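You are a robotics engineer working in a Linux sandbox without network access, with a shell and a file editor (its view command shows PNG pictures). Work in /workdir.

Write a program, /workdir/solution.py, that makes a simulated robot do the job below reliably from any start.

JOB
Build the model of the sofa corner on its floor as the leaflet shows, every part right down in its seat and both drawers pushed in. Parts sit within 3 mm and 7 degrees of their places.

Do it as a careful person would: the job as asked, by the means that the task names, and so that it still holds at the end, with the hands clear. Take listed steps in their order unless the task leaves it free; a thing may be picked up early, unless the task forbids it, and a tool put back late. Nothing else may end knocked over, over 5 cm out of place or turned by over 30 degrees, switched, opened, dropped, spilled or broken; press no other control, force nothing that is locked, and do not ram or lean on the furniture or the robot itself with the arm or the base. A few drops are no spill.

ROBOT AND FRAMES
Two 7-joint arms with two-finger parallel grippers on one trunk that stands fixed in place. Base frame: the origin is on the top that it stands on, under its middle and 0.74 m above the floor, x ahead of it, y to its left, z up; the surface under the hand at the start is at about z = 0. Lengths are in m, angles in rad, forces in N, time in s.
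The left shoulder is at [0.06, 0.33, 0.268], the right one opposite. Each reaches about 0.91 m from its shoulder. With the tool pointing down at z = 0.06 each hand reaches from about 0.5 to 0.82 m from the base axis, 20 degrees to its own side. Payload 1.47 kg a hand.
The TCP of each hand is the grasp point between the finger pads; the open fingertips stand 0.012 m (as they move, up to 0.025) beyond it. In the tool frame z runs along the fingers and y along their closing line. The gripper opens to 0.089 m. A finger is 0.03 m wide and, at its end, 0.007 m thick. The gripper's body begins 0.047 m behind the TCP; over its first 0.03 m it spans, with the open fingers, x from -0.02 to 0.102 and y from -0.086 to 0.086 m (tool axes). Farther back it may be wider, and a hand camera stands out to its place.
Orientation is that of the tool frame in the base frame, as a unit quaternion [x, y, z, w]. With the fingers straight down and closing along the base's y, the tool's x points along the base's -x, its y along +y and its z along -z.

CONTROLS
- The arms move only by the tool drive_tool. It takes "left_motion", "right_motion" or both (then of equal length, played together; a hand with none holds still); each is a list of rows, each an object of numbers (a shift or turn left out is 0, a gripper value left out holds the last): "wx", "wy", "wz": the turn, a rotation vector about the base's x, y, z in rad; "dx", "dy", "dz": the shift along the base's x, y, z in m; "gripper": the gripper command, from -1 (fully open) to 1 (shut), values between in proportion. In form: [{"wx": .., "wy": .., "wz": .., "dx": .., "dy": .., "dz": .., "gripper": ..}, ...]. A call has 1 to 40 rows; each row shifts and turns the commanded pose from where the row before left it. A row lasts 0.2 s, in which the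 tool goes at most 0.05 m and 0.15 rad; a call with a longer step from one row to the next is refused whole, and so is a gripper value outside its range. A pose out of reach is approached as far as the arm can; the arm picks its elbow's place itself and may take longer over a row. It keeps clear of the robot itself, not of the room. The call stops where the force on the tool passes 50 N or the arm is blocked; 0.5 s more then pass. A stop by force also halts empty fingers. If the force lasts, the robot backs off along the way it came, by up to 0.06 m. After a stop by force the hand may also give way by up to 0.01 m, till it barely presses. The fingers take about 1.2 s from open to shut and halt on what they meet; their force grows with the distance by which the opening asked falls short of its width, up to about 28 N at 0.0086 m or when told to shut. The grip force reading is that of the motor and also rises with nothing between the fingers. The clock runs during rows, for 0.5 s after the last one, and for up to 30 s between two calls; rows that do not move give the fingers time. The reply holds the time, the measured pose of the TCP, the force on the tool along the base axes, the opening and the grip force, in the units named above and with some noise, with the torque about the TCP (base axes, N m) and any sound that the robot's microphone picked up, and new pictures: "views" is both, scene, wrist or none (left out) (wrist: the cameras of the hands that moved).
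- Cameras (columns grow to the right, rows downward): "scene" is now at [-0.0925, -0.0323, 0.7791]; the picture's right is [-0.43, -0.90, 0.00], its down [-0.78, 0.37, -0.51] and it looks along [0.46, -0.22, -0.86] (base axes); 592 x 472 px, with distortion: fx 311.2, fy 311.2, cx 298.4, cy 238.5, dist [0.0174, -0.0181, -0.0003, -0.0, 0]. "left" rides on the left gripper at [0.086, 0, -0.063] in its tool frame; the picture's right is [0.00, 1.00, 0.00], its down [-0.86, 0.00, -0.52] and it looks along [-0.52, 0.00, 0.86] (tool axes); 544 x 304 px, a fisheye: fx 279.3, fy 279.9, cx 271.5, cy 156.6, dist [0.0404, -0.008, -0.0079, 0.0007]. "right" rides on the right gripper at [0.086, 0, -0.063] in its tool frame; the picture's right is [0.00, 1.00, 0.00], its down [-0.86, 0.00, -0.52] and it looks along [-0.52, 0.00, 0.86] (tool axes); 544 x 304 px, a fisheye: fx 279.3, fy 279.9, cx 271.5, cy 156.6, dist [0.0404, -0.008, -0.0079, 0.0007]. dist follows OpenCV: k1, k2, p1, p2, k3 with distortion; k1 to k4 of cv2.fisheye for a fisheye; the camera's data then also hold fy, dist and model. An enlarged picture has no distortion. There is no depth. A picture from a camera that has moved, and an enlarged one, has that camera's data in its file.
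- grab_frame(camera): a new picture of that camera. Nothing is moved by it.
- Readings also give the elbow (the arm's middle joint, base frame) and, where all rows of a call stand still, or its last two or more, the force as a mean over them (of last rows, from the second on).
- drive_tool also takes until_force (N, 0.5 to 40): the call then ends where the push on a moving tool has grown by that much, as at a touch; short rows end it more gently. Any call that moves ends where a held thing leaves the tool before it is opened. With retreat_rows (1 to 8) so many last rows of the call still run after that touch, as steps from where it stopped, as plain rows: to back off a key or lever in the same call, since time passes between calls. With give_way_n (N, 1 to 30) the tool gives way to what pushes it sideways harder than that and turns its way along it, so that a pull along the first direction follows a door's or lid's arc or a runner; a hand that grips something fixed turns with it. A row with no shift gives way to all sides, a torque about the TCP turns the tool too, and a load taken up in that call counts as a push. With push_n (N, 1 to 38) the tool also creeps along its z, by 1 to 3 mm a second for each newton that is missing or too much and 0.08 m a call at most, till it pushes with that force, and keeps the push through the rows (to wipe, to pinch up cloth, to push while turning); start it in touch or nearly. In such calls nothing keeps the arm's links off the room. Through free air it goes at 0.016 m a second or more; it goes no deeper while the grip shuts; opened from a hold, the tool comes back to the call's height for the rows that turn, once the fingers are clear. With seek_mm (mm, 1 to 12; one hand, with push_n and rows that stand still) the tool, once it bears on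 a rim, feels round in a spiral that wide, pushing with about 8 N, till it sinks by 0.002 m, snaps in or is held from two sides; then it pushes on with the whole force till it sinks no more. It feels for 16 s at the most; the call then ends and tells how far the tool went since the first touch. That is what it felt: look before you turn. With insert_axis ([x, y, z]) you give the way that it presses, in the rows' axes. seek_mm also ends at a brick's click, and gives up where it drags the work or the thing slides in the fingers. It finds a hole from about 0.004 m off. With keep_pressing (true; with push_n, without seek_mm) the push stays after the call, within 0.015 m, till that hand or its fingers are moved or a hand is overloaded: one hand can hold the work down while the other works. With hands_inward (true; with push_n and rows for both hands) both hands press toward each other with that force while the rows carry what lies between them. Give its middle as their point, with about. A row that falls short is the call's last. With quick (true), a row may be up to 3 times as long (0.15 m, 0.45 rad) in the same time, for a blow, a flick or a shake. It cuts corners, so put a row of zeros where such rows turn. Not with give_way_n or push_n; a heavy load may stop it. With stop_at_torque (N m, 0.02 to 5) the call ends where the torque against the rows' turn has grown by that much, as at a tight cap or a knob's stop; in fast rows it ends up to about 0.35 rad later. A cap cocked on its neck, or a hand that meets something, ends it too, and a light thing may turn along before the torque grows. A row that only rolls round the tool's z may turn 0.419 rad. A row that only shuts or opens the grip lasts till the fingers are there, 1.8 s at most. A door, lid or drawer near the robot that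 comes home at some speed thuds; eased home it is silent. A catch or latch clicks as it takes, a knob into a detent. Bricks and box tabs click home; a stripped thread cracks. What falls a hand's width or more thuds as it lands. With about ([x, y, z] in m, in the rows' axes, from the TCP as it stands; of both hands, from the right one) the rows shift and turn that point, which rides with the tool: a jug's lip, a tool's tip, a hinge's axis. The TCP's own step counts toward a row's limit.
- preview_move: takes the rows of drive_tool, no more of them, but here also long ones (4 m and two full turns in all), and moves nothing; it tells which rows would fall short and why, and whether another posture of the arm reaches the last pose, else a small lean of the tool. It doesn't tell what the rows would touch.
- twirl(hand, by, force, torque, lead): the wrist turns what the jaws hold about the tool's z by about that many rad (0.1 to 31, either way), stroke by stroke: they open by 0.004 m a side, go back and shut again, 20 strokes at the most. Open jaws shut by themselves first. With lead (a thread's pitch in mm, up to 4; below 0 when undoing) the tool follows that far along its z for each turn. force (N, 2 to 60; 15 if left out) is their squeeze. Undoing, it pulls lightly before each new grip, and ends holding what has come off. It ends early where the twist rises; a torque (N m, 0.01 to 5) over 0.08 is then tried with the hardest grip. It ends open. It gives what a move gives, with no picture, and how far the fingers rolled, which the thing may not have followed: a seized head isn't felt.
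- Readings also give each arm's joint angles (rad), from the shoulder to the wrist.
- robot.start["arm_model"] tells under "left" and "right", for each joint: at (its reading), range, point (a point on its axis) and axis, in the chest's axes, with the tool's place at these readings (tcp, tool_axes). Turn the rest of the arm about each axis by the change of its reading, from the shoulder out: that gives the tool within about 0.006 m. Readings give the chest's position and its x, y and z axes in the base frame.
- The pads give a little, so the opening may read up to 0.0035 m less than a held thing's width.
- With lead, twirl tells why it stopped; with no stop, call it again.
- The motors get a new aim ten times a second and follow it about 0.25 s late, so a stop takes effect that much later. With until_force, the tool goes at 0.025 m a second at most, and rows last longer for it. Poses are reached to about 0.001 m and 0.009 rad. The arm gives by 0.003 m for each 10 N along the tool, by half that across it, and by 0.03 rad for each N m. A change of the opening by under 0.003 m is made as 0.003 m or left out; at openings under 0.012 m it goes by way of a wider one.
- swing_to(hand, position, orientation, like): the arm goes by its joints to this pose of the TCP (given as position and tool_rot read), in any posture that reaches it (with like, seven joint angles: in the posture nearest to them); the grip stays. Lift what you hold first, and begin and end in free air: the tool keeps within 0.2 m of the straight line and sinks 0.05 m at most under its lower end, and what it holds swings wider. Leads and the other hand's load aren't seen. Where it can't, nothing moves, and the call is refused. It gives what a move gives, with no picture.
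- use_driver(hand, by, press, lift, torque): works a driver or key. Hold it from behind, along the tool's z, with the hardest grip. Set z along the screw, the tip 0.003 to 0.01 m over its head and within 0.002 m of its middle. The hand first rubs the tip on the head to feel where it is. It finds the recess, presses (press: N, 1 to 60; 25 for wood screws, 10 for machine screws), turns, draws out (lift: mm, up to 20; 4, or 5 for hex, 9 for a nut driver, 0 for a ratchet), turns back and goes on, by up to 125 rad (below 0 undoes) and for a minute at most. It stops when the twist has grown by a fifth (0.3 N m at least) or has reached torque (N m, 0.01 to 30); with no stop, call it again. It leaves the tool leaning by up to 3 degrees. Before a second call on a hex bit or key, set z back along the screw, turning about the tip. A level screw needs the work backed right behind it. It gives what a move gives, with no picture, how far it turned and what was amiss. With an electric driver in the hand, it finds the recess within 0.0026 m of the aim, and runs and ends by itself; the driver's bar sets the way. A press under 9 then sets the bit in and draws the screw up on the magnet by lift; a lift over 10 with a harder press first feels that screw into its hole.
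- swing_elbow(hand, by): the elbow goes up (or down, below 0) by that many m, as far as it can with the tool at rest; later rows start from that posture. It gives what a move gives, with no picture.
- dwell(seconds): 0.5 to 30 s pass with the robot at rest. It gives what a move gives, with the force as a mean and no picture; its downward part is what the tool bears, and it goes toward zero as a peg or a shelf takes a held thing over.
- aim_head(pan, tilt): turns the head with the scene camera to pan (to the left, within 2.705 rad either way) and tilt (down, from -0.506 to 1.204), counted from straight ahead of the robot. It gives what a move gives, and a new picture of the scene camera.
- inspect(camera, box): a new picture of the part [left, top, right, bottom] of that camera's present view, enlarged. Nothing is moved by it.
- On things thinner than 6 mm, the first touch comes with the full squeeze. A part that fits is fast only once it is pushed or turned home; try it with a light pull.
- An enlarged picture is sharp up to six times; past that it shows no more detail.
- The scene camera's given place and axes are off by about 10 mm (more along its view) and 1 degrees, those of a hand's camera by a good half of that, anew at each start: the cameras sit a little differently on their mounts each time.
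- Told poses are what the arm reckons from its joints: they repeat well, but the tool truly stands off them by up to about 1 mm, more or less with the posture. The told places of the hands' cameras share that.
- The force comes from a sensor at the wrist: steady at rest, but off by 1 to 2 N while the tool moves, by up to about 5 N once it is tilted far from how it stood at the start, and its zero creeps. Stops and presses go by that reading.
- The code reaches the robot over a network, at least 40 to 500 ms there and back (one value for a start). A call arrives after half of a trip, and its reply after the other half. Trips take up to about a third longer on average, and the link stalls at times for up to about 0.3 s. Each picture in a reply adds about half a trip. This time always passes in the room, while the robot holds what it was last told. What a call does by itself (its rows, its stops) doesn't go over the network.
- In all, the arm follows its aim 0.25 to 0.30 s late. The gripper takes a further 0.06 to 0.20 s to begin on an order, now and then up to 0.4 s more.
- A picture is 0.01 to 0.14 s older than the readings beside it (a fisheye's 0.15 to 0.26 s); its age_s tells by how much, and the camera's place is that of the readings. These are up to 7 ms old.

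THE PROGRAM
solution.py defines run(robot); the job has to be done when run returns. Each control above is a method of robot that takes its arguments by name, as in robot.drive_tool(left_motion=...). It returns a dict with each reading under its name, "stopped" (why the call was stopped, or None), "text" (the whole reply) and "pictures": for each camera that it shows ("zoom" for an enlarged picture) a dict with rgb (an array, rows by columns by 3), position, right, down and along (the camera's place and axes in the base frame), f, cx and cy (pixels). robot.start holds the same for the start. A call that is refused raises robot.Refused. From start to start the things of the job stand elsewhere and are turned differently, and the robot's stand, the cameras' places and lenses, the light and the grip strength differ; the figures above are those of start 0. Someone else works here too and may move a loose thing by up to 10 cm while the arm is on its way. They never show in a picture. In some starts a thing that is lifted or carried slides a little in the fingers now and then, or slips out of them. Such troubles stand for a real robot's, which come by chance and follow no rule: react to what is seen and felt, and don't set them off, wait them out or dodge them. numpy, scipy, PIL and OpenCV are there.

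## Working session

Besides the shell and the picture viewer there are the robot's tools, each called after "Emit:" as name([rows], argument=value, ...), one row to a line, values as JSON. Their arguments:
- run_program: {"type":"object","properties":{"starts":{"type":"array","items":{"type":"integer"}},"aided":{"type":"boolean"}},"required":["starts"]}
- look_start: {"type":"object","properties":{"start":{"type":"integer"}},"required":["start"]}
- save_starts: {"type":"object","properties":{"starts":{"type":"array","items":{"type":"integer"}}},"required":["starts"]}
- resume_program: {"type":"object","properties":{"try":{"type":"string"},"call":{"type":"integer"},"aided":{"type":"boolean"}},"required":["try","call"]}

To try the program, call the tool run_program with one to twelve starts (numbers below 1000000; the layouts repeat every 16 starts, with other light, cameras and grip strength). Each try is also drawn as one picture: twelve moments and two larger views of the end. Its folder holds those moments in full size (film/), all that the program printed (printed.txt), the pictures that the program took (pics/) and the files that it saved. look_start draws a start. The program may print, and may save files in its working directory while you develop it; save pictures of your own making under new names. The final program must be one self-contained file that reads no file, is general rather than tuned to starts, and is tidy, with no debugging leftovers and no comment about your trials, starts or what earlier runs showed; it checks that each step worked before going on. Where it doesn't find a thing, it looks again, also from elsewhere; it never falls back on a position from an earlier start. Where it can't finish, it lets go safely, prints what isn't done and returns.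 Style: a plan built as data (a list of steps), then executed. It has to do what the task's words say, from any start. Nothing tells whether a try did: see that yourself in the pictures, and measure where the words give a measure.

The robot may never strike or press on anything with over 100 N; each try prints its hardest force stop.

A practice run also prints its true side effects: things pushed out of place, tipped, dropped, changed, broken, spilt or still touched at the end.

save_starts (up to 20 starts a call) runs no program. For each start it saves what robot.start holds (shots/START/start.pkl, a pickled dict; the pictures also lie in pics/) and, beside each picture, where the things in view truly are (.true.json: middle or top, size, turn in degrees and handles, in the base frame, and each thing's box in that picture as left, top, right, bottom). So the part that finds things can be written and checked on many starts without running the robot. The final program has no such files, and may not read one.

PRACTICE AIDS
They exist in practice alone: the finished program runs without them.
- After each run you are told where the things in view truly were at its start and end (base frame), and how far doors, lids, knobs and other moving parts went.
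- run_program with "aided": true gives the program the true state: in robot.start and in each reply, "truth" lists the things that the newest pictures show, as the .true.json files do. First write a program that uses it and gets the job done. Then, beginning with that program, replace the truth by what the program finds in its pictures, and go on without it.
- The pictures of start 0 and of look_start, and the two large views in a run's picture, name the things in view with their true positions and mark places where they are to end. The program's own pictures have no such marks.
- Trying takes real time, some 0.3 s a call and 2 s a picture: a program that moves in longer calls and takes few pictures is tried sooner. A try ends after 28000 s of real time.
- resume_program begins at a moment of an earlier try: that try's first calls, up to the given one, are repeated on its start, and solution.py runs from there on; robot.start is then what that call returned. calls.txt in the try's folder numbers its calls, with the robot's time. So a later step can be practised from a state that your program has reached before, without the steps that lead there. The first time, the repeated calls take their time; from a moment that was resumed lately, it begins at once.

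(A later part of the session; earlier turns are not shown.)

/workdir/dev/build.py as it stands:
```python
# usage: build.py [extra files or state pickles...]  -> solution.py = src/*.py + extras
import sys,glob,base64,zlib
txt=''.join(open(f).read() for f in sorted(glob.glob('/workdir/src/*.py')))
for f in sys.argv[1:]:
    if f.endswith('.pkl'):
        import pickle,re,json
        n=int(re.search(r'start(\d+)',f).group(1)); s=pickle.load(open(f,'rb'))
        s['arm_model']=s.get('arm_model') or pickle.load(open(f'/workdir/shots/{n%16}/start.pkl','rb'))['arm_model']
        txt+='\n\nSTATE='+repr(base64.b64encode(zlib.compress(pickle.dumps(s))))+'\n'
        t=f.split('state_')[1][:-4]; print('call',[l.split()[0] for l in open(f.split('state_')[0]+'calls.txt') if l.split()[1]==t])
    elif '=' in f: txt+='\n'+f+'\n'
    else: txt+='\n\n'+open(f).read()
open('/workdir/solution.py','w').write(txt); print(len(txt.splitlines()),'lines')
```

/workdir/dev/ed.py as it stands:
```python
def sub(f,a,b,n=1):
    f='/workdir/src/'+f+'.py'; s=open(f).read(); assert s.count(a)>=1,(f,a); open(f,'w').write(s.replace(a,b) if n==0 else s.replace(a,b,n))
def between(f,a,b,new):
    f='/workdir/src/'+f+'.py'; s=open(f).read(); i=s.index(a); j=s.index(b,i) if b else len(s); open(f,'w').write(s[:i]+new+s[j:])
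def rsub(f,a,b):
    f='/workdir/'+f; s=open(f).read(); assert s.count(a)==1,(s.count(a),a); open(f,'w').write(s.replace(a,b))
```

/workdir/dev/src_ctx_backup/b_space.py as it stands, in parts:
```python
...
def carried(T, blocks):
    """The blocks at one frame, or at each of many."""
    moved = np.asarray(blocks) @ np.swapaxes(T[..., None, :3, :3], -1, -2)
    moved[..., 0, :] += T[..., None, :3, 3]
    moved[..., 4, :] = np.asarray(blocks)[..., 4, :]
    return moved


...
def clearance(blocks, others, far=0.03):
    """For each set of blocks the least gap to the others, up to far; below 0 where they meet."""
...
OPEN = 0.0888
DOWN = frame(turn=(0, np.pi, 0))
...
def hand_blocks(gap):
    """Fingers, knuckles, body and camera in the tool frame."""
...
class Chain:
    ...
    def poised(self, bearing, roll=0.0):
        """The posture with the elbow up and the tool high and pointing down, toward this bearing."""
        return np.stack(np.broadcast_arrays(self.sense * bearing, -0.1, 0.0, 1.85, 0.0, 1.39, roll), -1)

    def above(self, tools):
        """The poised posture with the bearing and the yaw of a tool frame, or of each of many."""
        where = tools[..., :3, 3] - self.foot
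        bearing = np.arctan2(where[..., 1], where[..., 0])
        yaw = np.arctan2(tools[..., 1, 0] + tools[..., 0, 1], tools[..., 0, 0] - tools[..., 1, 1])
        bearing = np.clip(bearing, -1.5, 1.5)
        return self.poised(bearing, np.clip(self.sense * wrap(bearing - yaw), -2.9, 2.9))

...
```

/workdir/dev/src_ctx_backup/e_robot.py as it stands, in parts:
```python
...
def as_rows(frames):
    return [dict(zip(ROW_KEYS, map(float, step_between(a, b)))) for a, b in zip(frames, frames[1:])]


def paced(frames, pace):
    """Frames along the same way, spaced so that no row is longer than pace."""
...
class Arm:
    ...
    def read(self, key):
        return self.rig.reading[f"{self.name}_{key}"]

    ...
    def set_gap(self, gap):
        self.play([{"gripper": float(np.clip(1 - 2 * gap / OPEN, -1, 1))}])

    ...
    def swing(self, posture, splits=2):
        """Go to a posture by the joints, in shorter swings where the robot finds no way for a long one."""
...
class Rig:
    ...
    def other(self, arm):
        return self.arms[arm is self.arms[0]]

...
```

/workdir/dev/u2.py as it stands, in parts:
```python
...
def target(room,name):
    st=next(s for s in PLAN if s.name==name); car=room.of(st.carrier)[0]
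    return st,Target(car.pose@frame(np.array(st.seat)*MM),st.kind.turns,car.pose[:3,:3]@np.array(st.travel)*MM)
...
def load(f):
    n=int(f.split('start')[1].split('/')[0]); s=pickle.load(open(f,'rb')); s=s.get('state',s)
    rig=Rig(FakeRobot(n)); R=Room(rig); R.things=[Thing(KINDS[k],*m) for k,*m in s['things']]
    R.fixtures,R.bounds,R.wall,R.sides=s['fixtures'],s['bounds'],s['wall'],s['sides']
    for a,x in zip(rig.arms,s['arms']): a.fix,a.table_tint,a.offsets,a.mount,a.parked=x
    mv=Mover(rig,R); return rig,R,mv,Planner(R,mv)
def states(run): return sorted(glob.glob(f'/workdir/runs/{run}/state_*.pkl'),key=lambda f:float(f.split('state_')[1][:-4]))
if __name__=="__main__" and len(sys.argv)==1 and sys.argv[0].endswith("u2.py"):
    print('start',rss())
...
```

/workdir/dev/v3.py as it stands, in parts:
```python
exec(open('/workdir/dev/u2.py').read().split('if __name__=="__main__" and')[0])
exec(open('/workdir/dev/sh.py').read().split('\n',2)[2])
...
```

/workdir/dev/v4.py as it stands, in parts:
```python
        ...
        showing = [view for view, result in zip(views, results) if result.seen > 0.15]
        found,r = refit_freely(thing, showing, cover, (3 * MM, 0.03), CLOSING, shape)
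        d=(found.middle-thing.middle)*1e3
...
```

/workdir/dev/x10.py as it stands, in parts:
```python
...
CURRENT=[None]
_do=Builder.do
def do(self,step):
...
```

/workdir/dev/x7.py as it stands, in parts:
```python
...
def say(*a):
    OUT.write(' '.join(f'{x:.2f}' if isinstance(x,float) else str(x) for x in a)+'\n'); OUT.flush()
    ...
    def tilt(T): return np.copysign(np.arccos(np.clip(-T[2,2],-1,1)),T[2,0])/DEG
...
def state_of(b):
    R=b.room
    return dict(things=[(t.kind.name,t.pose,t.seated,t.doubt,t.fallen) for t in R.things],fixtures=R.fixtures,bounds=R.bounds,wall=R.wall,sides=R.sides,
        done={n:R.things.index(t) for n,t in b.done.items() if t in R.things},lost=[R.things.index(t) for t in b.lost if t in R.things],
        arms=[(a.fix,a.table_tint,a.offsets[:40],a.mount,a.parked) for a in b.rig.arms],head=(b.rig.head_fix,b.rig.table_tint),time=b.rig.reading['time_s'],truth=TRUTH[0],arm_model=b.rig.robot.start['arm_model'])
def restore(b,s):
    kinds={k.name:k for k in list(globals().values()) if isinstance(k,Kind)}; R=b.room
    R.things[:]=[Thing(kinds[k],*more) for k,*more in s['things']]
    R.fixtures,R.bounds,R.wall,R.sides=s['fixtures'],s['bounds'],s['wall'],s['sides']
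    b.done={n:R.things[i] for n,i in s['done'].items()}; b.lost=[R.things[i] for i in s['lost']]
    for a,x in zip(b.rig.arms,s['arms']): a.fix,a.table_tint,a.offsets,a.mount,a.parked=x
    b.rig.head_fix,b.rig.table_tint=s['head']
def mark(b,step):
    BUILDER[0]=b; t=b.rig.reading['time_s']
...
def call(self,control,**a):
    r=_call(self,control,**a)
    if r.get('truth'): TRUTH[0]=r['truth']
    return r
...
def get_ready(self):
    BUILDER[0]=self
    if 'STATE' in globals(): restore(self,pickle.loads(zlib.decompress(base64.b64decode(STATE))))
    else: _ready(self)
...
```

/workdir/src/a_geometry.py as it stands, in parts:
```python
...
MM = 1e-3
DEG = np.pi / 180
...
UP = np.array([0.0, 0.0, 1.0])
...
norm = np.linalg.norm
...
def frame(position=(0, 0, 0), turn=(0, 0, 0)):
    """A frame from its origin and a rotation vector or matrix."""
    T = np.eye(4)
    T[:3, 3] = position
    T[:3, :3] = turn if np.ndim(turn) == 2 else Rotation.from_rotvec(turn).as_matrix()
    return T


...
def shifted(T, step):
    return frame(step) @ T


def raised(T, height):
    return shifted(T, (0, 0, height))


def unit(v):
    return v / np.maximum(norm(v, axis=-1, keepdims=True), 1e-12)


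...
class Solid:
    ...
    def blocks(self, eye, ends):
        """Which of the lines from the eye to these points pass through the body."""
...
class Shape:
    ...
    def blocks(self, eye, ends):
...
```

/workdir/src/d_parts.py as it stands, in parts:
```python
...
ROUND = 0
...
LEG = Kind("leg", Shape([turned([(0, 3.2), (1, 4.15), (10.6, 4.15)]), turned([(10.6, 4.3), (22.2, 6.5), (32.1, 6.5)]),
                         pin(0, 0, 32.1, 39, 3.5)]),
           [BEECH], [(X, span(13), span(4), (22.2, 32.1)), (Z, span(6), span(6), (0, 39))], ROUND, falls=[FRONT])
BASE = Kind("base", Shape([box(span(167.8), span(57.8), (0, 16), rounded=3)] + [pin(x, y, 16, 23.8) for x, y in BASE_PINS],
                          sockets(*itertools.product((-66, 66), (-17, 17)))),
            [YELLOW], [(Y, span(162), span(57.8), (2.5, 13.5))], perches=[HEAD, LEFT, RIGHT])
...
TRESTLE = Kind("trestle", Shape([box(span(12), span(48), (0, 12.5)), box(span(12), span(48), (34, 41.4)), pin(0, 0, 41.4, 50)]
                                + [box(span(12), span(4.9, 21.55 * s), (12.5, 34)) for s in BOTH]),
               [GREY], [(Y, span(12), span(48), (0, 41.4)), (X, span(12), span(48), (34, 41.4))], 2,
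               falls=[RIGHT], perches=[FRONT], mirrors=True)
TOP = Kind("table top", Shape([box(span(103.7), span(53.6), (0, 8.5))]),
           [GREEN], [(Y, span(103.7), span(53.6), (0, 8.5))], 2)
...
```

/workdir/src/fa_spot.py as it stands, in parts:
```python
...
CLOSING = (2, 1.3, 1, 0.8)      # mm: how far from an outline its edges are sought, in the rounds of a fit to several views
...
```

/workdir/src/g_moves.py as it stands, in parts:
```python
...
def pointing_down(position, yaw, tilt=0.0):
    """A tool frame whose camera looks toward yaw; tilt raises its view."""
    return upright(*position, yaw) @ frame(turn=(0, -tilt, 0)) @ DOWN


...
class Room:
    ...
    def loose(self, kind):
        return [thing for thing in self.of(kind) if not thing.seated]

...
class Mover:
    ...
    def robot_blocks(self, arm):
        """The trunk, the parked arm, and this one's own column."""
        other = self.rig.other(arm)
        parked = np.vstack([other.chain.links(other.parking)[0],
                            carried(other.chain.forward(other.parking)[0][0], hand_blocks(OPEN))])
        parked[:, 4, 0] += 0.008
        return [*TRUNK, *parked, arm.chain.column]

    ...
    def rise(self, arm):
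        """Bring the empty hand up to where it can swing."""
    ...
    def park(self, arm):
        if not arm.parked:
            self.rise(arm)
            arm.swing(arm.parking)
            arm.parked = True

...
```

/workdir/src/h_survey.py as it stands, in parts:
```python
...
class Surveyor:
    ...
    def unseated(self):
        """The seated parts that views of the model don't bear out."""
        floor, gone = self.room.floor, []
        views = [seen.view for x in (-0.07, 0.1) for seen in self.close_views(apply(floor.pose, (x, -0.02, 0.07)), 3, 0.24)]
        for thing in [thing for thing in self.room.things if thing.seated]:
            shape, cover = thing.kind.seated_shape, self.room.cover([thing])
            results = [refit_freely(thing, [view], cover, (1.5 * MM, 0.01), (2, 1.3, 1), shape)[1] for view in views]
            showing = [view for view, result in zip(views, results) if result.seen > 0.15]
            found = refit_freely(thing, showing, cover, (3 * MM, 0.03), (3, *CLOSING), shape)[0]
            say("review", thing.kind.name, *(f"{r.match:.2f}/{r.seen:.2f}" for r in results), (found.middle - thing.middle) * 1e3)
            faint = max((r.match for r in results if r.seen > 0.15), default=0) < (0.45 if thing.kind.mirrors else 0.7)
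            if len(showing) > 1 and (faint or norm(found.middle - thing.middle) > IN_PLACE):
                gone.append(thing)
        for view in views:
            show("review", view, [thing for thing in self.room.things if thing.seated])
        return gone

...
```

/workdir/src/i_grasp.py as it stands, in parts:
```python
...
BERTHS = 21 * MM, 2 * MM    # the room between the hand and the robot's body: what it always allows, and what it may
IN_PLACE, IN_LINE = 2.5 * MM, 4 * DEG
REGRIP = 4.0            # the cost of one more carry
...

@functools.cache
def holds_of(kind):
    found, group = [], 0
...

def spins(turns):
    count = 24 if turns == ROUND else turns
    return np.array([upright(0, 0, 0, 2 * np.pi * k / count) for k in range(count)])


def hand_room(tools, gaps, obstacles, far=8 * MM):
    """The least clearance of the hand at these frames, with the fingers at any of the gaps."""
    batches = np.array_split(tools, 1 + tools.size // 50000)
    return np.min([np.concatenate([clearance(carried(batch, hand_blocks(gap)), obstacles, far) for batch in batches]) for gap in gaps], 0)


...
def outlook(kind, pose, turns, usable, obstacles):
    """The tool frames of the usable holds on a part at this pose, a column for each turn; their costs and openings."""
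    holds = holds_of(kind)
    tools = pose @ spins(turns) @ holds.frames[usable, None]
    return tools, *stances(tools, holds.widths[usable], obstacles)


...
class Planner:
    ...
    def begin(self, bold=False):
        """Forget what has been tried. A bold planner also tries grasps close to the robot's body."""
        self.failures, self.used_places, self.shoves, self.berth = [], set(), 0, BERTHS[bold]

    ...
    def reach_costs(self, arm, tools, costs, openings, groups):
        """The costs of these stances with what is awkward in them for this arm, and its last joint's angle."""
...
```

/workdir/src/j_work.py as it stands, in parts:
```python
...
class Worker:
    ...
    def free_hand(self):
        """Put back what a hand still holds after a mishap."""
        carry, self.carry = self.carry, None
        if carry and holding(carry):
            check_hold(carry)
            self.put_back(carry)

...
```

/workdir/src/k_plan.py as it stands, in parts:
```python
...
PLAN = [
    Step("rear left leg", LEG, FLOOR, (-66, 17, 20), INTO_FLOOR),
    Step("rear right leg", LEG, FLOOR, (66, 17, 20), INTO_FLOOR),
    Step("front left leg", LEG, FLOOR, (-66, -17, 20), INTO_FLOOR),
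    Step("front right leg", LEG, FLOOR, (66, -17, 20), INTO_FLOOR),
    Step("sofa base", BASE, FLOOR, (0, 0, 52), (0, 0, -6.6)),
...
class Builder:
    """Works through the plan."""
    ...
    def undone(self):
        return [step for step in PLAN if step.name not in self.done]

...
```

```bash
cd /workdir && sed -i 's/^        v.T=fl.pose.*$/        pass/; s/^        if run.endswith(.19.).*$//; s/D\[thing.kind.name\].append.*/D[thing.kind.name].append(fl.pose[:3,:3].T@d)/; s/^for k,v in D.items.*/for k,v in D.items(): print(k,np.median(v,0).round(1),np.array(v).round(1).tolist()[:5])/' dev/v4.py && python dev/v4.py
```

```text
window [0.4 0.2 0.4] [[0.8, -0.1, 0.4], [-1.2, 0.5, 0.9], [1.2, 0.2, -0.0], [0.4, 0.2, 0.7], [-0.1, -0.1, -0.3]]
base [0.8 0.8 0.2] [[1.0, 0.5, 0.5], [0.8, 1.1, 0.2], [1.3, 0.9, 0.7], [-1.0, 0.7, -1.0], [-1.2, 0.8, -1.2]]
sideboard [-0.3  0.6 -0.5] [[-0.4, 0.9, -0.5], [-0.3, 0.5, -0.3], [0.7, 0.6, -0.2], [-0.4, 0.5, -0.7], [-0.2, 0.7, -1.0]]
table top [ 0.3  0.8 -0.2] [[0.0, 1.0, 0.2], [0.3, 0.8, -0.2], [0.3, 0.9, 0.2], [0.5, 0.5, -0.2], [0.0, -0.1, -0.7]]
pad [ 0.4  0.9 -0.5] [[1.4, 0.7, 0.0], [1.0, 0.5, -0.4], [0.0, 1.2, -0.5], [0.8, 1.1, -0.3], [1.5, 1.1, -0.5]]
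armrest [ 0.4  1.  -0.8] [[0.7, 0.7, -0.8], [1.3, 1.2, -0.3], [1.1, 1.0, -0.8], [0.1, 1.9, -0.5], [1.1, 1.1, -0.3]]
drawer [-0.5  0.9 -0.5] [[-0.5, 1.0, -0.4], [-0.9, 0.5, -0.3], [-0.6, 0.9, -0.4], [-1.0, 1.1, -0.4], [1.2, 1.4, -0.4]]
lamp stand [-0.8 -0.6 -0.4] [[-0.8, -1.3, 0.1], [-0.3, -0.6, -1.5], [-0.5, -1.6, -0.2], [-1.0, -0.6, -0.4], [-1.0, -0.3, -1.0]]
vase [-0.6  0.6 -0. ] [[-1.0, 0.2, 0.2], [-0.6, 0.5, 0.3], [1.3, 0.6, -0.0], [-0.8, 0.6, -0.1], [-0.3, 0.8, -0.4]]
lampshade [-0.   0.3 -0.1] [[-1.0, 0.5, -0.1], [0.3, 0.1, -0.1], [0.6, 0.7, -0.1], [-0.7, 0.3, -0.1], [-0.0, 0.2, -0.7]]
trestle [-0.2 -0.3  0.5] [[0.7, -1.0, 0.7], [-0.2, -1.1, 0.5], [-0.5, 0.0, 0.9], [-0.6, -0.2, -0.2], [-0.3, -0.5, 1.1]]
back [0.9 1.1 0.1] [[1.0, 1.1, 0.4], [0.9, 1.1, 0.2], [1.0, 1.2, 0.1], [-0.5, 0.9, 0.1], [-1.1, 0.9, -0.7]]
```

```bash
cd /workdir && python - <<'E'
exec(open('/workdir/dev/ed.py').read())
sub('h_survey','(3 * MM, 0.03), (3, *CLOSING), shape)','(3 * MM, 0.03), CLOSING, shape)')
sub('h_survey','norm(found.middle - thing.middle) > IN_PLACE)','norm(found.middle - thing.middle) > IN_PLACE + 0.5 * MM)')
sub('i_grasp','IN_PLACE, IN_LINE = 2.5 * MM, 4 * DEG','IN_PLACE, IN_LINE = 3 * MM, 4 * DEG')
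E
cat dev/x13.py; python - <<'E'
import glob
fs=sorted(glob.glob('/workdir/runs/035_start26/state_*.pkl'),key=lambda f:float(f.split('state_')[1][:-4])); print([f.split('/')[-1] for f in fs][:9])
E
grep -n "^==\|TROUBLE" runs/035_start26/log.txt | head -12
```

```text
# do only the listed steps, then stop
def build(b):
    b.get_ready()
    for name in STEPS: b.do(next(s for s in PLAN if s.name==name))
Builder.build=build
['state_214.1.pkl', 'state_281.0.pkl', 'state_327.0.pkl', 'state_364.9.pkl', 'state_420.4.pkl', 'state_475.0.pkl', 'state_528.5.pkl', 'state_584.6.pkl', 'state_642.0.pkl']
24:== rear left leg t 214.10 522
33:== rear right leg t 281.00 578
42:== front left leg t 327.00 634
51:== front right leg t 364.90 674
52:TROUBLE the leg can't be taken as it was seen
53:== front right leg t 364.90 758
55:== front right leg t 420.40 776
56:TROUBLE the leg can't be taken as it was seen
57:== front right leg t 420.40 817
59:== front right leg t 475.00 835
60:TROUBLE the leg can't be taken as it was seen
61:== front right leg t 475.00 871
```

```bash
cd /workdir && cat > dev/x13.py <<'E'
# do only the first COUNT undone steps, then stop
def build(b):
    b.get_ready()
    for _ in range(COUNT):
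        if not b.undone: break
        step=b.undone[0]; b.planner.begin()
        while b.undone[:1]==[step]: b.attempt(step)
Builder.build=build
E
python - <<'E'
exec(open('/workdir/dev/ed.py').read())
s=open('/workdir/dev/x10.py').read()
s=s[:s.index('_do=Builder.do')]+'''_attempt=Builder.attempt
class Skipped: pass
def attempt(self,step):
    CURRENT[0]=step.name
    needs={BASE:[LEG],TOP:[TRESTLE]}.get(step.kind,[])+[step.carrier]
    if any(s.kind in needs and isinstance(self.done.get(s.name),Skipped) for s in PLAN): self.done[step.name]=Skipped(); return
    try: _attempt(self,step)
    except Unfinished as e:
        print('GAVE UP',step.name,e); say('GAVEUP',step.name,e); self.lost.clear(); self.done[step.name]=Skipped()
        try: self.worker.free_hand()
        except Trouble: pass
Builder.attempt=attempt
'''
open('/workdir/dev/x10.py','w').write(s)
rsub('dev/x7.py',"for a in b.rig.arms],head","for a in b.rig.arms],centres=[a.centres for a in b.rig.arms],head")
rsub('dev/x7.py',"    b.rig.head_fix,b.rig.table_tint=s['head']","    b.rig.head_fix,b.rig.table_tint=s['head']\n    for a,x in zip(b.rig.arms,s.get('centres',())): a.centres=x")
E
python dev/build.py dev/x7.py dev/x13.py runs/035_start26/state_364.9.pkl 'COUNT=1'
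```

```text
call ['198']
2567 lines
```

Emit:
resume_program(try="035_start26", call=198)

```text
start 26: the program ran to its end; ended at 1481 s after 414 calls; force stops 0; side effects: none; picture: runs/037_start26/film.png
truly, at the start (base frame, m): model sofa leg middle [0.063, -0.155, 0.02], turned 144.0 degrees; model sofa leg middle [0.151, -0.295, 0.006], turned 125.0 degrees; model sofa leg middle [0.421, 0.041, 0.02], turned 147.0 degrees; model sofa leg middle [0.108, 0.111, 0.02], turned 60.0 degrees; model sofa base middle [0.34, 0.08, 0.012], turned -92.0 degrees; model seat pad middle [0.445, 0.187, 0.007], turned -106.0 degrees; model armrest middle [0.347, 0.23, 0.016], turned 27.0 degrees; model seat pad middle [0.475, -0.251, 0.007], turned -67.0 degrees; model armrest middle [0.171, 0.205, 0.016], turned 137.0 degrees; model sofa back middle [0.479, 0.024, 0.025], turned 80.0 degrees; model table trestle middle [0.115, -0.404, 0.025], turned -94.0 degrees; model table trestle middle [0.194, -0.55, 0.025], turned -78.0 degrees; model table top middle [0.297, -0.508, 0.005], turned -97.0 degrees; model lamp stand middle [0.409, -0.779, 0.056], turned 57.0 degrees; model lampshade middle [0.141, -0.706, 0.014], turned 153.0 degrees; model sideboard middle [0.1, -0.571, 0.039], turned 70.0 degrees
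truly, at the end (base frame, m): model sofa leg middle [0.357, -0.154, 0.04], turned -114.0 degrees; model sofa leg middle [0.151, -0.295, 0.006], turned 125.0 degrees; model sofa leg middle [0.323, -0.154, 0.04], turned 133.0 degrees; model sofa leg middle [0.357, -0.285, 0.04], turned -15.0 degrees; model sofa base middle [0.34, 0.08, 0.012], turned -92.0 degrees; model seat pad middle [0.445, 0.187, 0.007], turned -106.0 degrees; model armrest middle [0.347, 0.23, 0.016], turned 27.0 degrees; model seat pad middle [0.475, -0.251, 0.007], turned -67.0 degrees; model armrest middle [0.171, 0.205, 0.016], turned 137.0 degrees; model sofa back middle [0.479, 0.024, 0.025], turned 80.0 degrees; model table trestle middle [0.115, -0.404, 0.025], turned -94.0 degrees; model table trestle middle [0.194, -0.55, 0.025], turned -78.0 degrees; model table top middle [0.297, -0.508, 0.005], turned -97.0 degrees; model lamp stand middle [0.409, -0.779, 0.056], turned 57.0 degrees; model lampshade middle [0.141, -0.706, 0.014], turned 153.0 degrees; model sideboard middle [0.1, -0.571, 0.039], turned 70.0 degrees
front right leg: the leg can't be taken as it was seen.
front right leg: the left hand can't reach the leg that way.
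front right leg: the right hand can't reach the leg that way.
front right leg: the right hand can't reach the leg that way.
front right leg: the left hand can't reach the leg that way.
front right leg: the right hand can't reach the leg that way.
front right leg: the right hand can't reach the leg that way.
front right leg: the right hand can't reach the leg that way.
front right leg: the left hand can't reach the leg that way.
front right leg: the leg can't be taken as it was seen.
front right leg: the left hand can't reach the leg that way.
front right leg: the right hand can't reach the leg that way.
front right leg: the right hand can't reach the leg that way.
front right leg: the left hand can't reach the leg that way.
front right leg: the right hand can't reach the leg that way.
front right leg: the right hand can't reach the leg that way.
front right leg: the right hand can't reach the leg that way.
front right leg: the left hand can't reach the leg that way.
front right leg: the leg can't be taken as it was seen.
Stopped: the front right leg could not be put in its seat.
784 s
Not done: front right leg, sofa base, left seat pad, right seat pad, sofa back, left armrest, right armrest, left trestle, right trestle, table top, lamp stand, lampshade, sideboard, vase, left drawer, right drawer, window.
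```

```bash
cd /workdir && grep -v "^==" runs/037_start26/log.txt | cut -c1-330 | head -24
```

```text
found leg [ 150.67 -295.18    6.16] [-0.    0.99  0.11] 118.31 ([0.46, 0.34, 0.5], 0.85)
None None to None None
TROUBLE the leg can't be taken as it was seen
found leg [ 150.74 -294.97    6.16] [-0.    0.99  0.11] 118.42 ([0.47, 0.51, 0.34], 0.85)
review leg 0.94/0.71 0.91/0.73 0.98/0.72 0.97/0.69 0.89/0.69 0.98/0.60 [-0.14 -0.12 -0.5 ]
review leg 0.93/0.71 0.94/0.72 0.96/0.70 0.97/0.71 0.98/0.72 0.93/0.73 [ 0.43  0.69 -0.65]
review leg 0.98/0.73 0.94/0.72 0.96/0.72 0.98/0.69 0.91/0.68 0.97/0.80 [ 0.21  0.08 -0.39]
shove L leg from [ 151. -295.    6.] w0 t37/37 m0/0 h[-35, 3, 16] so0 to [ 118.69 -214.2     4.01] [-0.    0.99  0.11]
preview left hand would fall short: row 29, 30 (row 29: the arm would meet the robot's body; short by 0.008 m and 0.017 rad; no clear posture reaches the last pose from here)
TROUBLE the left hand can't reach the leg that way
shove R leg from [ 151. -295.    6.] w0 t37/37 m0/0 h[-35, 3, 16] so0 to [ 118.69 -214.2     4.01] [-0.    0.99  0.11]
preview right hand would fall short: row 32, 33, 34, 35, 36 (row 32: the arm would meet the robot's body; short by 0.022 m and 0.0 rad; no clear posture reaches the last pose from here)
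preview right hand would fall short: row 32, 33, 34, 35, 36 (row 32: the arm would meet the robot's body; short by 0.012 m and 0.0 rad; no clear posture reaches the last pose from here)
preview right hand would fall short: row 32, 33, 34, 35, 36 (row 32: the arm would meet the robot's body; short by 0.021 m and 0.0 rad; no clear posture reaches the last pose from here)
preview right hand would fall short: row 32, 33, 34, 35, 36 (row 32: the arm would meet the robot's body; short by 0.021 m and 0.0 rad; no clear posture reaches the last pose from here)
preview right hand would fall short: row 29, 30, 35 (row 29: the arm would meet the robot's body; short by 0.007 m and 0.017 rad; no clear posture reaches the last pose from here)
preview right hand would fall short: row 32, 33, 34, 35, 36 (row 32: the arm would meet the robot's body; short by 0.012 m and 0.0 rad; no clear posture reaches the last pose from here)
TROUBLE the right hand can't reach the leg that way
shove R leg from [ 151. -295.    6.] w0 t37/37 m0/0 h[-12, 6, 2] so0 to [ 118.69 -214.2     4.01] [-0.    0.99  0.11]
preview right hand would fall short: row 32, 33, 34, 35, 36 (row 32: the arm would meet the robot's body; short by 0.032 m and 0.0 rad; no clear posture reaches the last pose from here; it does with the tool turned by [-0.367, 0.262, 0.279] rad about the base axes)
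preview right hand would fall short: row 32, 33, 34, 35, 36 (row 32: the arm would meet the robot's body; short by 0.03 m and 0.0 rad; no clear posture reaches the last pose from here; it does with the tool turned by [-0.367, 0.262, 0.279] rad about the base axes)
preview right hand would fall short: row 31, 32, 33, 34, 35, 36 (row 31: the arm would meet the robot's body; short by 0.004 m and 0.0 rad; no clear posture reaches the last pose from here; it does with the tool turned by [-0.367, 0.262, 0.279] rad about the base axes)
preview right hand would fall short: row 31, 32, 33, 34, 35, 36 (row 31: the arm would meet the robot's body; short by 0.006 m and 0.0 rad; no clear posture reaches the last pose from here; it does with the tool turned by [-0.367, 0.262, 0.279] rad about the base axes)
preview right hand would fall short: row 32, 33, 34, 35, 36 (row 32: the arm would meet the robot's body; short by 0.014 m and 0.0 rad; no clear posture reaches the last pose from here; it does with the tool turned by [-0.367, 0.262, 0.279] rad about the base axes)
```

```bash
cd /workdir && grep -l "" runs/*_start10/log.txt 2>/dev/null; for d in runs/*_start10; do [ -f $d/printed.txt ] && echo $d && tail -3 $d/printed.txt | cut -c1-200; done; sed -n '/    def poised/,$p' src/b_space.py; cat > dev/v5.py <<'E'
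exec(open('/workdir/dev/u2.py').read().split('if __name__=="__main__" and')[0])
import inspect as I
src=open('/workdir/src/i_grasp.py').read(); src=src[src.index('@functools.cache\ndef holds_of'):src.index('def spins')].replace('360, 15','360, 5'); exec(src)
rig,room,mv,pl=load(states('035_start26')[-1]); st,tg=target(room,'front right leg')
th=(room.loose(LEG))[0]
H=holds_of(LEG); every=np.arange(len(H.costs))
tools,costs,op=outlook(LEG,th.pose,ROUND,every,room.blocks([th])[1:])
print('stances',len(every),np.isfinite(costs).sum())
for bearing in (-1.4,-2.0,-2.6):
  R=rig.arms[1]; R.parking=R.chain.poised(bearing)
  for bold in (0,1):
   pl.begin(bold)
   for arm in rig.arms:
    ok=np.isfinite(costs); r=hand_room(tools[ok],[0.025],mv.robot_blocks(arm),0.05)
    c=pl.reach_costs(arm,tools,costs,op,H.groups)[0]; print(bearing,bold,arm.name,'room max',(r.max()*1e3).round(),(r>pl.berth).sum(),'reach',np.isfinite(c).sum(), c.min().round(1),[(round(tilt(tools[i,j])),round(1e3*float(hand_room(tools[i,j][None],[0.025],mv.robot_blocks(arm),0.05)[0]))) for i,j in np.argwhere(np.isfinite(c))][:12])
E
python dev/v5.py
```

```text
runs/027_start10/log.txt
runs/015_start10
[0.26 0.2  0.16] left [ 1.3 -2.2 -2.2 -1.1  2.7  3. ] [ 339.7 -220. ] -90.1 [0.15 0.14 0.26 0.33 0.15] [0.62 0.03 0.13]
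[0.17 0.26 0.19] right [-0.4 -6.2 -0.9  1.9  9.6 -5.8] [ 340.2 -219.9] -90.12 [0.19 0.4  0.16 0.51 0.26] [-0.05 -0.42  0.08]
runs/019_start10
left 6 [0.22 0.11 0.13 0.15 0.11 0.34]
right 6 [0.29 0.18 0.26 0.38 0.19 0.17]
missing {'leg': 1} 41 views 324 s
runs/027_start10
Stopped: the front right leg could not be put in its seat.
755 s
Not done: front right leg, sofa base, left seat pad, right seat pad, sofa back, left armrest, right armrest, left trestle, right trestle, table top, lamp stand, lampshade, sideboard, vase, left drawer
    def poised(self, bearing, roll=0.0):
        """The posture with the elbow up and the tool high and pointing down, toward this bearing."""
        return np.stack(np.broadcast_arrays(self.sense * bearing, -0.1, 0.0, 1.85, 0.0, 1.39, roll), -1)

    def above(self, tools):
        """The poised posture with the bearing and the yaw of a tool frame, or of each of many."""
        where = tools[..., :3, 3] - self.foot
        bearing = np.arctan2(where[..., 1], where[..., 0])
        yaw = np.arctan2(tools[..., 1, 0] + tools[..., 0, 1], tools[..., 0, 0] - tools[..., 1, 1])
        bearing = np.clip(bearing, -1.5, 1.5)
        return self.poised(bearing, np.clip(self.sense * wrap(bearing - yaw), -2.9, 2.9))

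    def links(self, q):
        """Blocks of the column and upper arm (four), and of the elbow, forearm and wrist."""
        T, points, axes = self.forward(q)
        shoulder, bend, elbow, wrist, roll = points[:, [0, 2, 3, 4, 6]].transpose(1, 0, 2)
        forearm = wrist + 0.2 * axes[:, 4] * np.sign(dot(axes[:, 4], elbow - wrist))[:, None]
        motor, crank = shoulder + self.sense * 0.08 * axes[:, 1], elbow - self.sense * 0.08 * axes[:, 3]
        return np.stack([capsule(self.foot, shoulder, 0.055),
                         capsule(motor, motor + 0.12 * unit(bend - shoulder), 0.055),
                         capsule(shoulder, motor, 0.055),
                         capsule(shoulder, bend, 0.052),
                         capsule(elbow, crank, 0.054),
                         capsule(crank, forearm + 0.7 * (crank - elbow), 0.048),
                         capsule(forearm, wrist, 0.052),
                         capsule(wrist - 0.04 * axes[:, 5], wrist + 0.04 * axes[:, 5], 0.05),
                         capsule(roll - 0.11 * T[:, :3, 2], roll, 0.045)], 1)
stances 14331 18
-1.4 0 left room max 14.0 0 reach 0 inf []
-1.4 0 right room max 14.0 0 reach 0 inf []
-1.4 1 left room max 14.0 17 reach 0 inf []
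-1.4 1 right room max 14.0 17 reach 0 inf []
-2.0 0 left room max 14.0 0 reach 0 inf []
-2.0 0 right room max 14.0 0 reach 0 inf []
-2.0 1 left room max 14.0 17 reach 17 5.7 [(-19, 2), (-19, 5), (-19, 4), (-19, 7), (-19, 6), (-19, 9), (-19, 8), (-19, 11), (-19, 13), (-19, 14), (-14, 3), (-14, 5)]
-2.0 1 right room max 14.0 17 reach 0 inf []
-2.6 0 left room max 14.0 0 reach 0 inf []
-2.6 0 right room max 14.0 0 reach 0 inf []
-2.6 1 left room max 14.0 17 reach 17 5.7 [(-19, 2), (-19, 5), (-19, 4), (-19, 7), (-19, 6), (-19, 9), (-19, 8), (-19, 11), (-19, 13), (-19, 14), (-14, 3), (-14, 5)]
-2.6 1 right room max 14.0 17 reach 0 inf []
```

```bash
cd /workdir && cat > dev/x14.py <<'E'
# where does the robot stop its hand near a column?
import re
def build(b):
    b.get_ready(); L,R=b.rig.arms; rng=np.random.default_rng(1); out=[]
    R.parking=R.chain.poised(-2.0); R.parked=False
    for arm,col in ((L,R),(R,R),(L,L)):
        b.mover.park(b.rig.other(arm)); b.mover.rise(arm)
        for k in range(90):
            a=rng.uniform(0.2,1.5) if col is R and arm is L else rng.uniform(-1.0,1.0)
            d=np.array([np.cos(a),np.sin(a),0]); lean=rng.uniform(0,0.7); az=a+rng.uniform(-1.3,1.3); yaw=rng.uniform(-np.pi,np.pi)
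            turn=frame(turn=lean*np.array([-np.sin(az),np.cos(az),0]))@pointing_down((0,0,0),yaw)
            far=frame(col.chain.foot+0.26*d+0.03*UP)@turn
            if k%30==0: arm.swing(arm.chain.above(frame(col.chain.foot+0.3*(np.array([np.cos(0.8),np.sin(0.8),0]) if col is not arm else np.array([1,0,0.])))@DOWN))
            line=[shifted(far,-s*d) for s in np.r_[0,0.04:0.2:0.005]]
            first=paced([arm.aim,raised(far,0.2)],0.4); first=[first[i] for i in np.linspace(0,len(first)-1,5).astype(int)]
            frames=[*first,*line]
            try: text=b.rig.call('preview_move',**{f'{arm.name}_motion':as_rows(frames)})['text']
            except Refusal as e: say('refused',e); continue
            m=re.search(r'fall short: row (\d+)',text)
            if m: out.append((arm.name,col.name,frames[int(m.group(1))],int(m.group(1))-4,text[:300],arm.gap))
            if k==44: arm.set_gap(0.025)
        arm.set_gap(OPEN)
    pickle.dump(out,open('limits.pkl','wb'))
Builder.build=build
E
python dev/build.py dev/x7.py dev/x14.py runs/035_start26/state_364.9.pkl
```

```text
call ['198']
2581 lines
```

Emit:
resume_program(try="035_start26", call=198)

```text
start 26: the program ran to its end; ended at 526 s after 297 calls; force stops 0; side effects: none; picture: runs/038_start26/film.png
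truly, at the start (base frame, m): model sofa leg middle [0.063, -0.155, 0.02], turned 144.0 degrees; model sofa leg middle [0.151, -0.295, 0.006], turned 125.0 degrees; model sofa leg middle [0.421, 0.041, 0.02], turned 147.0 degrees; model sofa leg middle [0.108, 0.111, 0.02], turned 60.0 degrees; model sofa base middle [0.34, 0.08, 0.012], turned -92.0 degrees; model seat pad middle [0.445, 0.187, 0.007], turned -106.0 degrees; model armrest middle [0.347, 0.23, 0.016], turned 27.0 degrees; model seat pad middle [0.475, -0.251, 0.007], turned -67.0 degrees; model armrest middle [0.171, 0.205, 0.016], turned 137.0 degrees; model sofa back middle [0.479, 0.024, 0.025], turned 80.0 degrees; model table trestle middle [0.115, -0.404, 0.025], turned -94.0 degrees; model table trestle middle [0.194, -0.55, 0.025], turned -78.0 degrees; model table top middle [0.297, -0.508, 0.005], turned -97.0 degrees; model lamp stand middle [0.409, -0.779, 0.056], turned 57.0 degrees; model lampshade middle [0.141, -0.706, 0.014], turned 153.0 degrees; model sideboard middle [0.1, -0.571, 0.039], turned 70.0 degrees
truly, at the end (base frame, m): model sofa leg middle [0.357, -0.154, 0.04], turned -114.0 degrees; model sofa leg middle [0.151, -0.295, 0.006], turned 125.0 degrees; model sofa leg middle [0.323, -0.154, 0.04], turned 133.0 degrees; model sofa leg middle [0.357, -0.285, 0.04], turned -15.0 degrees; model sofa base middle [0.34, 0.08, 0.012], turned -92.0 degrees; model seat pad middle [0.445, 0.187, 0.007], turned -106.0 degrees; model armrest middle [0.347, 0.23, 0.016], turned 27.0 degrees; model seat pad middle [0.475, -0.251, 0.007], turned -67.0 degrees; model armrest middle [0.171, 0.205, 0.016], turned 137.0 degrees; model sofa back middle [0.479, 0.024, 0.025],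 turned 80.0 degrees; model table trestle middle [0.115, -0.404, 0.025], turned -94.0 degrees; model table trestle middle [0.194, -0.55, 0.025], turned -78.0 degrees; model table top middle [0.297, -0.508, 0.005], turned -97.0 degrees; model lamp stand middle [0.409, -0.779, 0.056], turned 57.0 degrees; model lampshade middle [0.141, -0.706, 0.014], turned 153.0 degrees; model sideboard middle [0.1, -0.571, 0.039], turned 70.0 degrees
117 s
Not done: front right leg, sofa base, left seat pad, right seat pad, sofa back, left armrest, right armrest, left trestle, right trestle, table top, lamp stand, lampshade, sideboard, vase, left drawer, right drawer, window.
```

```bash
cd /workdir && grep -c refused runs/038_start26/log.txt; grep refused runs/038_start26/log.txt | head -2 | cut -c1-300; cat > dev/v6.py <<'E'
exec(open('/workdir/dev/u2.py').read().split('if __name__=="__main__" and')[0])
rig,room,mv,pl=load(states('035_start26')[-1]); A={a.name:a for a in rig.arms}
out=pickle.load(open(sys.argv[1],'rb')); print(len(out))
for an,cn,T,row,text,gap in out:
    if row<2 or 'body' not in text and 'other' not in text: continue
    B=carried(T,hand_blocks(gap)); c=[clearance(b[None],[A[cn].chain.column],0.2) for b in B]
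    print(an[0],cn[0],row,round(gap*1e3),'lean',round(np.degrees(np.arccos(-T[2,2]))),'r',round(1e3*norm((T[:3,3]-A[cn].chain.foot)[:2])),'min',round(min(c)*1e3),'block',int(np.argmin(c)),text.split('(row')[1][4:45])
E
python dev/v6.py runs/038_start26/limits.pkl | awk '{print}' | head -70
```

```text
0
270
l r 24 31 lean 38 r 110 min 9 block 5  the arm would meet the robot's body; sho
l r 20 31 lean 17 r 130 min 16 block 6  the arm would meet the robot's body; sho
l r 22 31 lean 1 r 120 min -10 block 11  the arm would meet the robot's body; sho
l r 25 31 lean 32 r 105 min 6 block 0  the arm would meet the robot's body; sho
l r 20 31 lean 16 r 130 min 14 block 6  the arm would meet the robot's body; sho
l r 21 31 lean 11 r 125 min 9 block 6  the arm would meet the robot's body; sho
l r 30 31 lean 29 r 80 min -12 block 0  the arm would meet the robot's body; sho
l r 25 31 lean 31 r 105 min 4 block 6  the arm would meet the robot's body; sho
l r 21 31 lean 20 r 125 min -20 block 11  the arm would meet the robot's body; sho
l r 24 31 lean 33 r 110 min 11 block 6  the arm would meet the robot's body; sho
l r 21 31 lean 0 r 125 min 5 block 8  the arm would meet the robot's body; sho
l r 17 31 lean 11 r 145 min -11 block 11  the arm would meet the robot's body; sho
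l r 24 31 lean 39 r 110 min 9 block 6  the arm would meet the robot's body; sho
l r 26 31 lean 37 r 100 min 0 block 5  the arm would meet the robot's body; sho
l r 18 31 lean 0 r 140 min 17 block 6  the arm would meet the robot's body; sho
l r 24 31 lean 25 r 110 min 10 block 5  the arm would meet the robot's body; sho
l r 18 31 lean 17 r 140 min -17 block 11  the arm would meet the robot's body; sho
l r 22 31 lean 17 r 120 min 16 block 7  the arm would meet the robot's body; sho
l r 15 31 lean 13 r 155 min -3 block 11  the arm would meet the robot's body; sho
l r 26 31 lean 31 r 100 min 2 block 3  the arm would meet the robot's body; sho
l r 18 31 lean 6 r 140 min 11 block 6  the arm would meet the robot's body; sho
l r 24 31 lean 34 r 110 min 10 block 5  the arm would meet the robot's body; sho
l r 19 31 lean 16 r 135 min 18 block 6  the arm would meet the robot's body; sho
l r 27 31 lean 39 r 95 min -16 block 11  the arm would meet the robot's body; sho
l r 21 31 lean 12 r 125 min 11 block 6  the arm would meet the robot's body; sho
l r 24 31 lean 40 r 110 min 12 block 0  the arm would meet the robot's body; sho
l r 23 31 lean 15 r 115 min 11 block 7  the arm would meet the robot's body; sho
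l r 18 31 lean 20 r 140 min 18 block 6  the arm would meet the robot's body; sho
l r 22 25 lean 18 r 120 min 6 block 6  the arm would meet the robot's body; sho
l r 18 25 lean 12 r 140 min 18 block 6  the arm would meet the robot's body; sho
l r 24 25 lean 24 r 110 min -10 block 11  the arm would meet the robot's body; sho
l r 23 25 lean 31 r 115 min -3 block 11  the arm would meet the robot's body; sho
l r 18 25 lean 16 r 140 min -14 block 11  the arm would meet the robot's body; sho
l r 20 25 lean 10 r 130 min 9 block 6  the arm would meet the robot's body; sho
l r 25 25 lean 31 r 105 min -26 block 11  the arm would meet the robot's body; sho
l r 13 25 lean 7 r 165 min 1 block 11  the arm would meet the robot's body; sho
l r 12 25 lean 7 r 170 min 5 block 11  the arm would meet the robot's body; sho
l r 26 25 lean 38 r 100 min -4 block 11  the arm would meet the robot's body; sho
l r 15 25 lean 14 r 155 min -4 block 11  the arm would meet the robot's body; sho
l r 22 25 lean 27 r 120 min 11 block 6  the arm would meet the robot's body; sho
l r 20 25 lean 3 r 130 min 6 block 11  the arm would meet the other arm; short 
l r 20 25 lean 2 r 130 min 4 block 6  the arm would meet the robot's body; sho
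l r 22 25 lean 14 r 120 min 3 block 6  the arm would meet the robot's body; sho
l r 13 25 lean 4 r 165 min -6 block 11  the arm would meet the robot's body; sho
l r 25 25 lean 32 r 105 min 10 block 3  the arm would meet the robot's body; sho
l r 25 25 lean 39 r 105 min 9 block 3  the arm would meet the robot's body; sho
l r 26 25 lean 22 r 100 min -15 block 11  the arm would meet the robot's body; sho
l r 21 25 lean 23 r 125 min 14 block 6  the arm would meet the robot's body; sho
l r 23 25 lean 2 r 115 min -7 block 8  the arm would meet the robot's body; sho
l r 21 25 lean 10 r 125 min 9 block 6  the arm would meet the robot's body; sho
l r 12 25 lean 3 r 170 min -2 block 11  the arm would meet the robot's body; sho
l r 25 25 lean 11 r 105 min -3 block 7  the arm would meet the robot's body; sho
l r 24 25 lean 5 r 110 min -11 block 7  the arm would meet the robot's body; sho
l r 26 25 lean 21 r 100 min -17 block 11  the arm would meet the robot's body; sho
l r 25 25 lean 31 r 105 min 9 block 5  the arm would meet the robot's body; sho
l r 22 25 lean 12 r 120 min 10 block 7  the arm would meet the robot's body; sho
r r 22 31 lean 27 r 120 min 15 block 6  the arm would meet the robot's body; sho
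r r 16 31 lean 14 r 150 min -6 block 11  the arm would meet the robot's body; sho
r r 27 31 lean 38 r 95 min 3 block 0  the arm would meet the robot's body; sho
r r 24 31 lean 40 r 110 min 11 block 0  the arm would meet the robot's body; sho
r r 21 31 lean 19 r 125 min 15 block 6  the arm would meet the robot's body; sho
r r 26 31 lean 39 r 100 min 0 block 0  the arm would meet the robot's body; sho
r r 14 31 lean 9 r 160 min -3 block 11  the arm would meet the robot's body; sho
r r 16 31 lean 14 r 150 min 31 block 6  the arm would meet the robot's body; sho
r r 12 31 lean 2 r 170 min 48 block 8  the arm would meet the robot's body; sho
r r 26 31 lean 29 r 100 min 5 block 5  the arm would meet the robot's body; sho
r r 17 31 lean 21 r 145 min -6 block 11  the arm would meet the robot's body; sho
r r 16 31 lean 6 r 150 min -1 block 11  the arm would meet the robot's body; sho
r r 23 31 lean 32 r 115 min -12 block 11  the arm would meet the robot's body; sho
```

```bash
cd /workdir && cat > dev/v7.py <<'E'
exec(open('/workdir/dev/u2.py').read().split('if __name__=="__main__" and')[0])
rig,room,mv,pl=load(states('035_start26')[-1]); A={a.name:a for a in rig.arms}
out=[o for o in pickle.load(open('/workdir/runs/038_start26/limits.pkl','rb')) if o[3]>=2 and "robot's body" in o[4]]
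Ts=[];G=[];W=[]
for an,cn,T,row,text,gap in out:
    f=A[cn].chain.foot; d=unit((T[:3,3]-f)*(1,1,0)); Ts.append(shifted(T,-f+2.5*MM*d)); G.append(gap); W.append(an[0]+cn[0])
Ts=np.array(Ts);G=np.array(G);W=np.array(W); print(collections.Counter(W),collections.Counter(G.round(3)))
def radial(pts): return norm(np.einsum('nij,kj->nki',Ts[:,:2,:3],pts)+Ts[:,None,:2,3],axis=2)
def model(p):
    v=[]
    for x,y,z,r in p.reshape(-1,4): v.append(radial(np.array([(x,y,z),(x,-y,z)])).min(1)-r)
    return np.min(v,0)
for name,sel in (('narrow',(G<0.04)&(W=='lr')),('own',(G<0.04)&(W!='lr'))):
  best=None; rng=np.random.default_rng(0)
  for k in range(30):
    p0=np.array([(0,0.02,0.0,0.08),(0,0.035,-0.06,0.09),(0,0,-0.12,0.11)]).ravel()+rng.normal(0,0.01,12)
    r=least_squares(lambda p:model(p)[sel],p0,loss='cauchy',f_scale=0.002)
    if best is None or r.cost<best.cost: best=r
  print(name,sel.sum(),(best.x.reshape(-1,4)*1e3).round(),np.percentile(model(best.x)[sel]*1e3,[2,10,50,90,98]).round(1))
  print(' wide',np.percentile(model(best.x)[G>0.04]*1e3,[2,10,50,90,98]).round(1))
E
python dev/v7.py
```

```text
Counter({np.str_('lr'): 55, np.str_('rr'): 53, np.str_('ll'): 46}) Counter({np.float64(0.025): 80, np.float64(0.031): 55, np.float64(0.089): 19})
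narrow 55 [[  96.   -0.  -73.   78.]
 [  -1.   39.  -49.  103.]
 [   2.   -6. -124.   99.]] [-10.8  -9.5  -0.    6.7   8. ]
 wide [-0.2  8.8 17.5 48.4 62.1]
own 80 [[   5.   42.  -24.   92.]
 [  91.    8.  -84.   85.]
 [  -3.  -11. -272.  174.]] [-9.7 -4.2  0.3  8.4 64.5]
 wide [-2.5 -2.2 10.  20.9 45.1]
```

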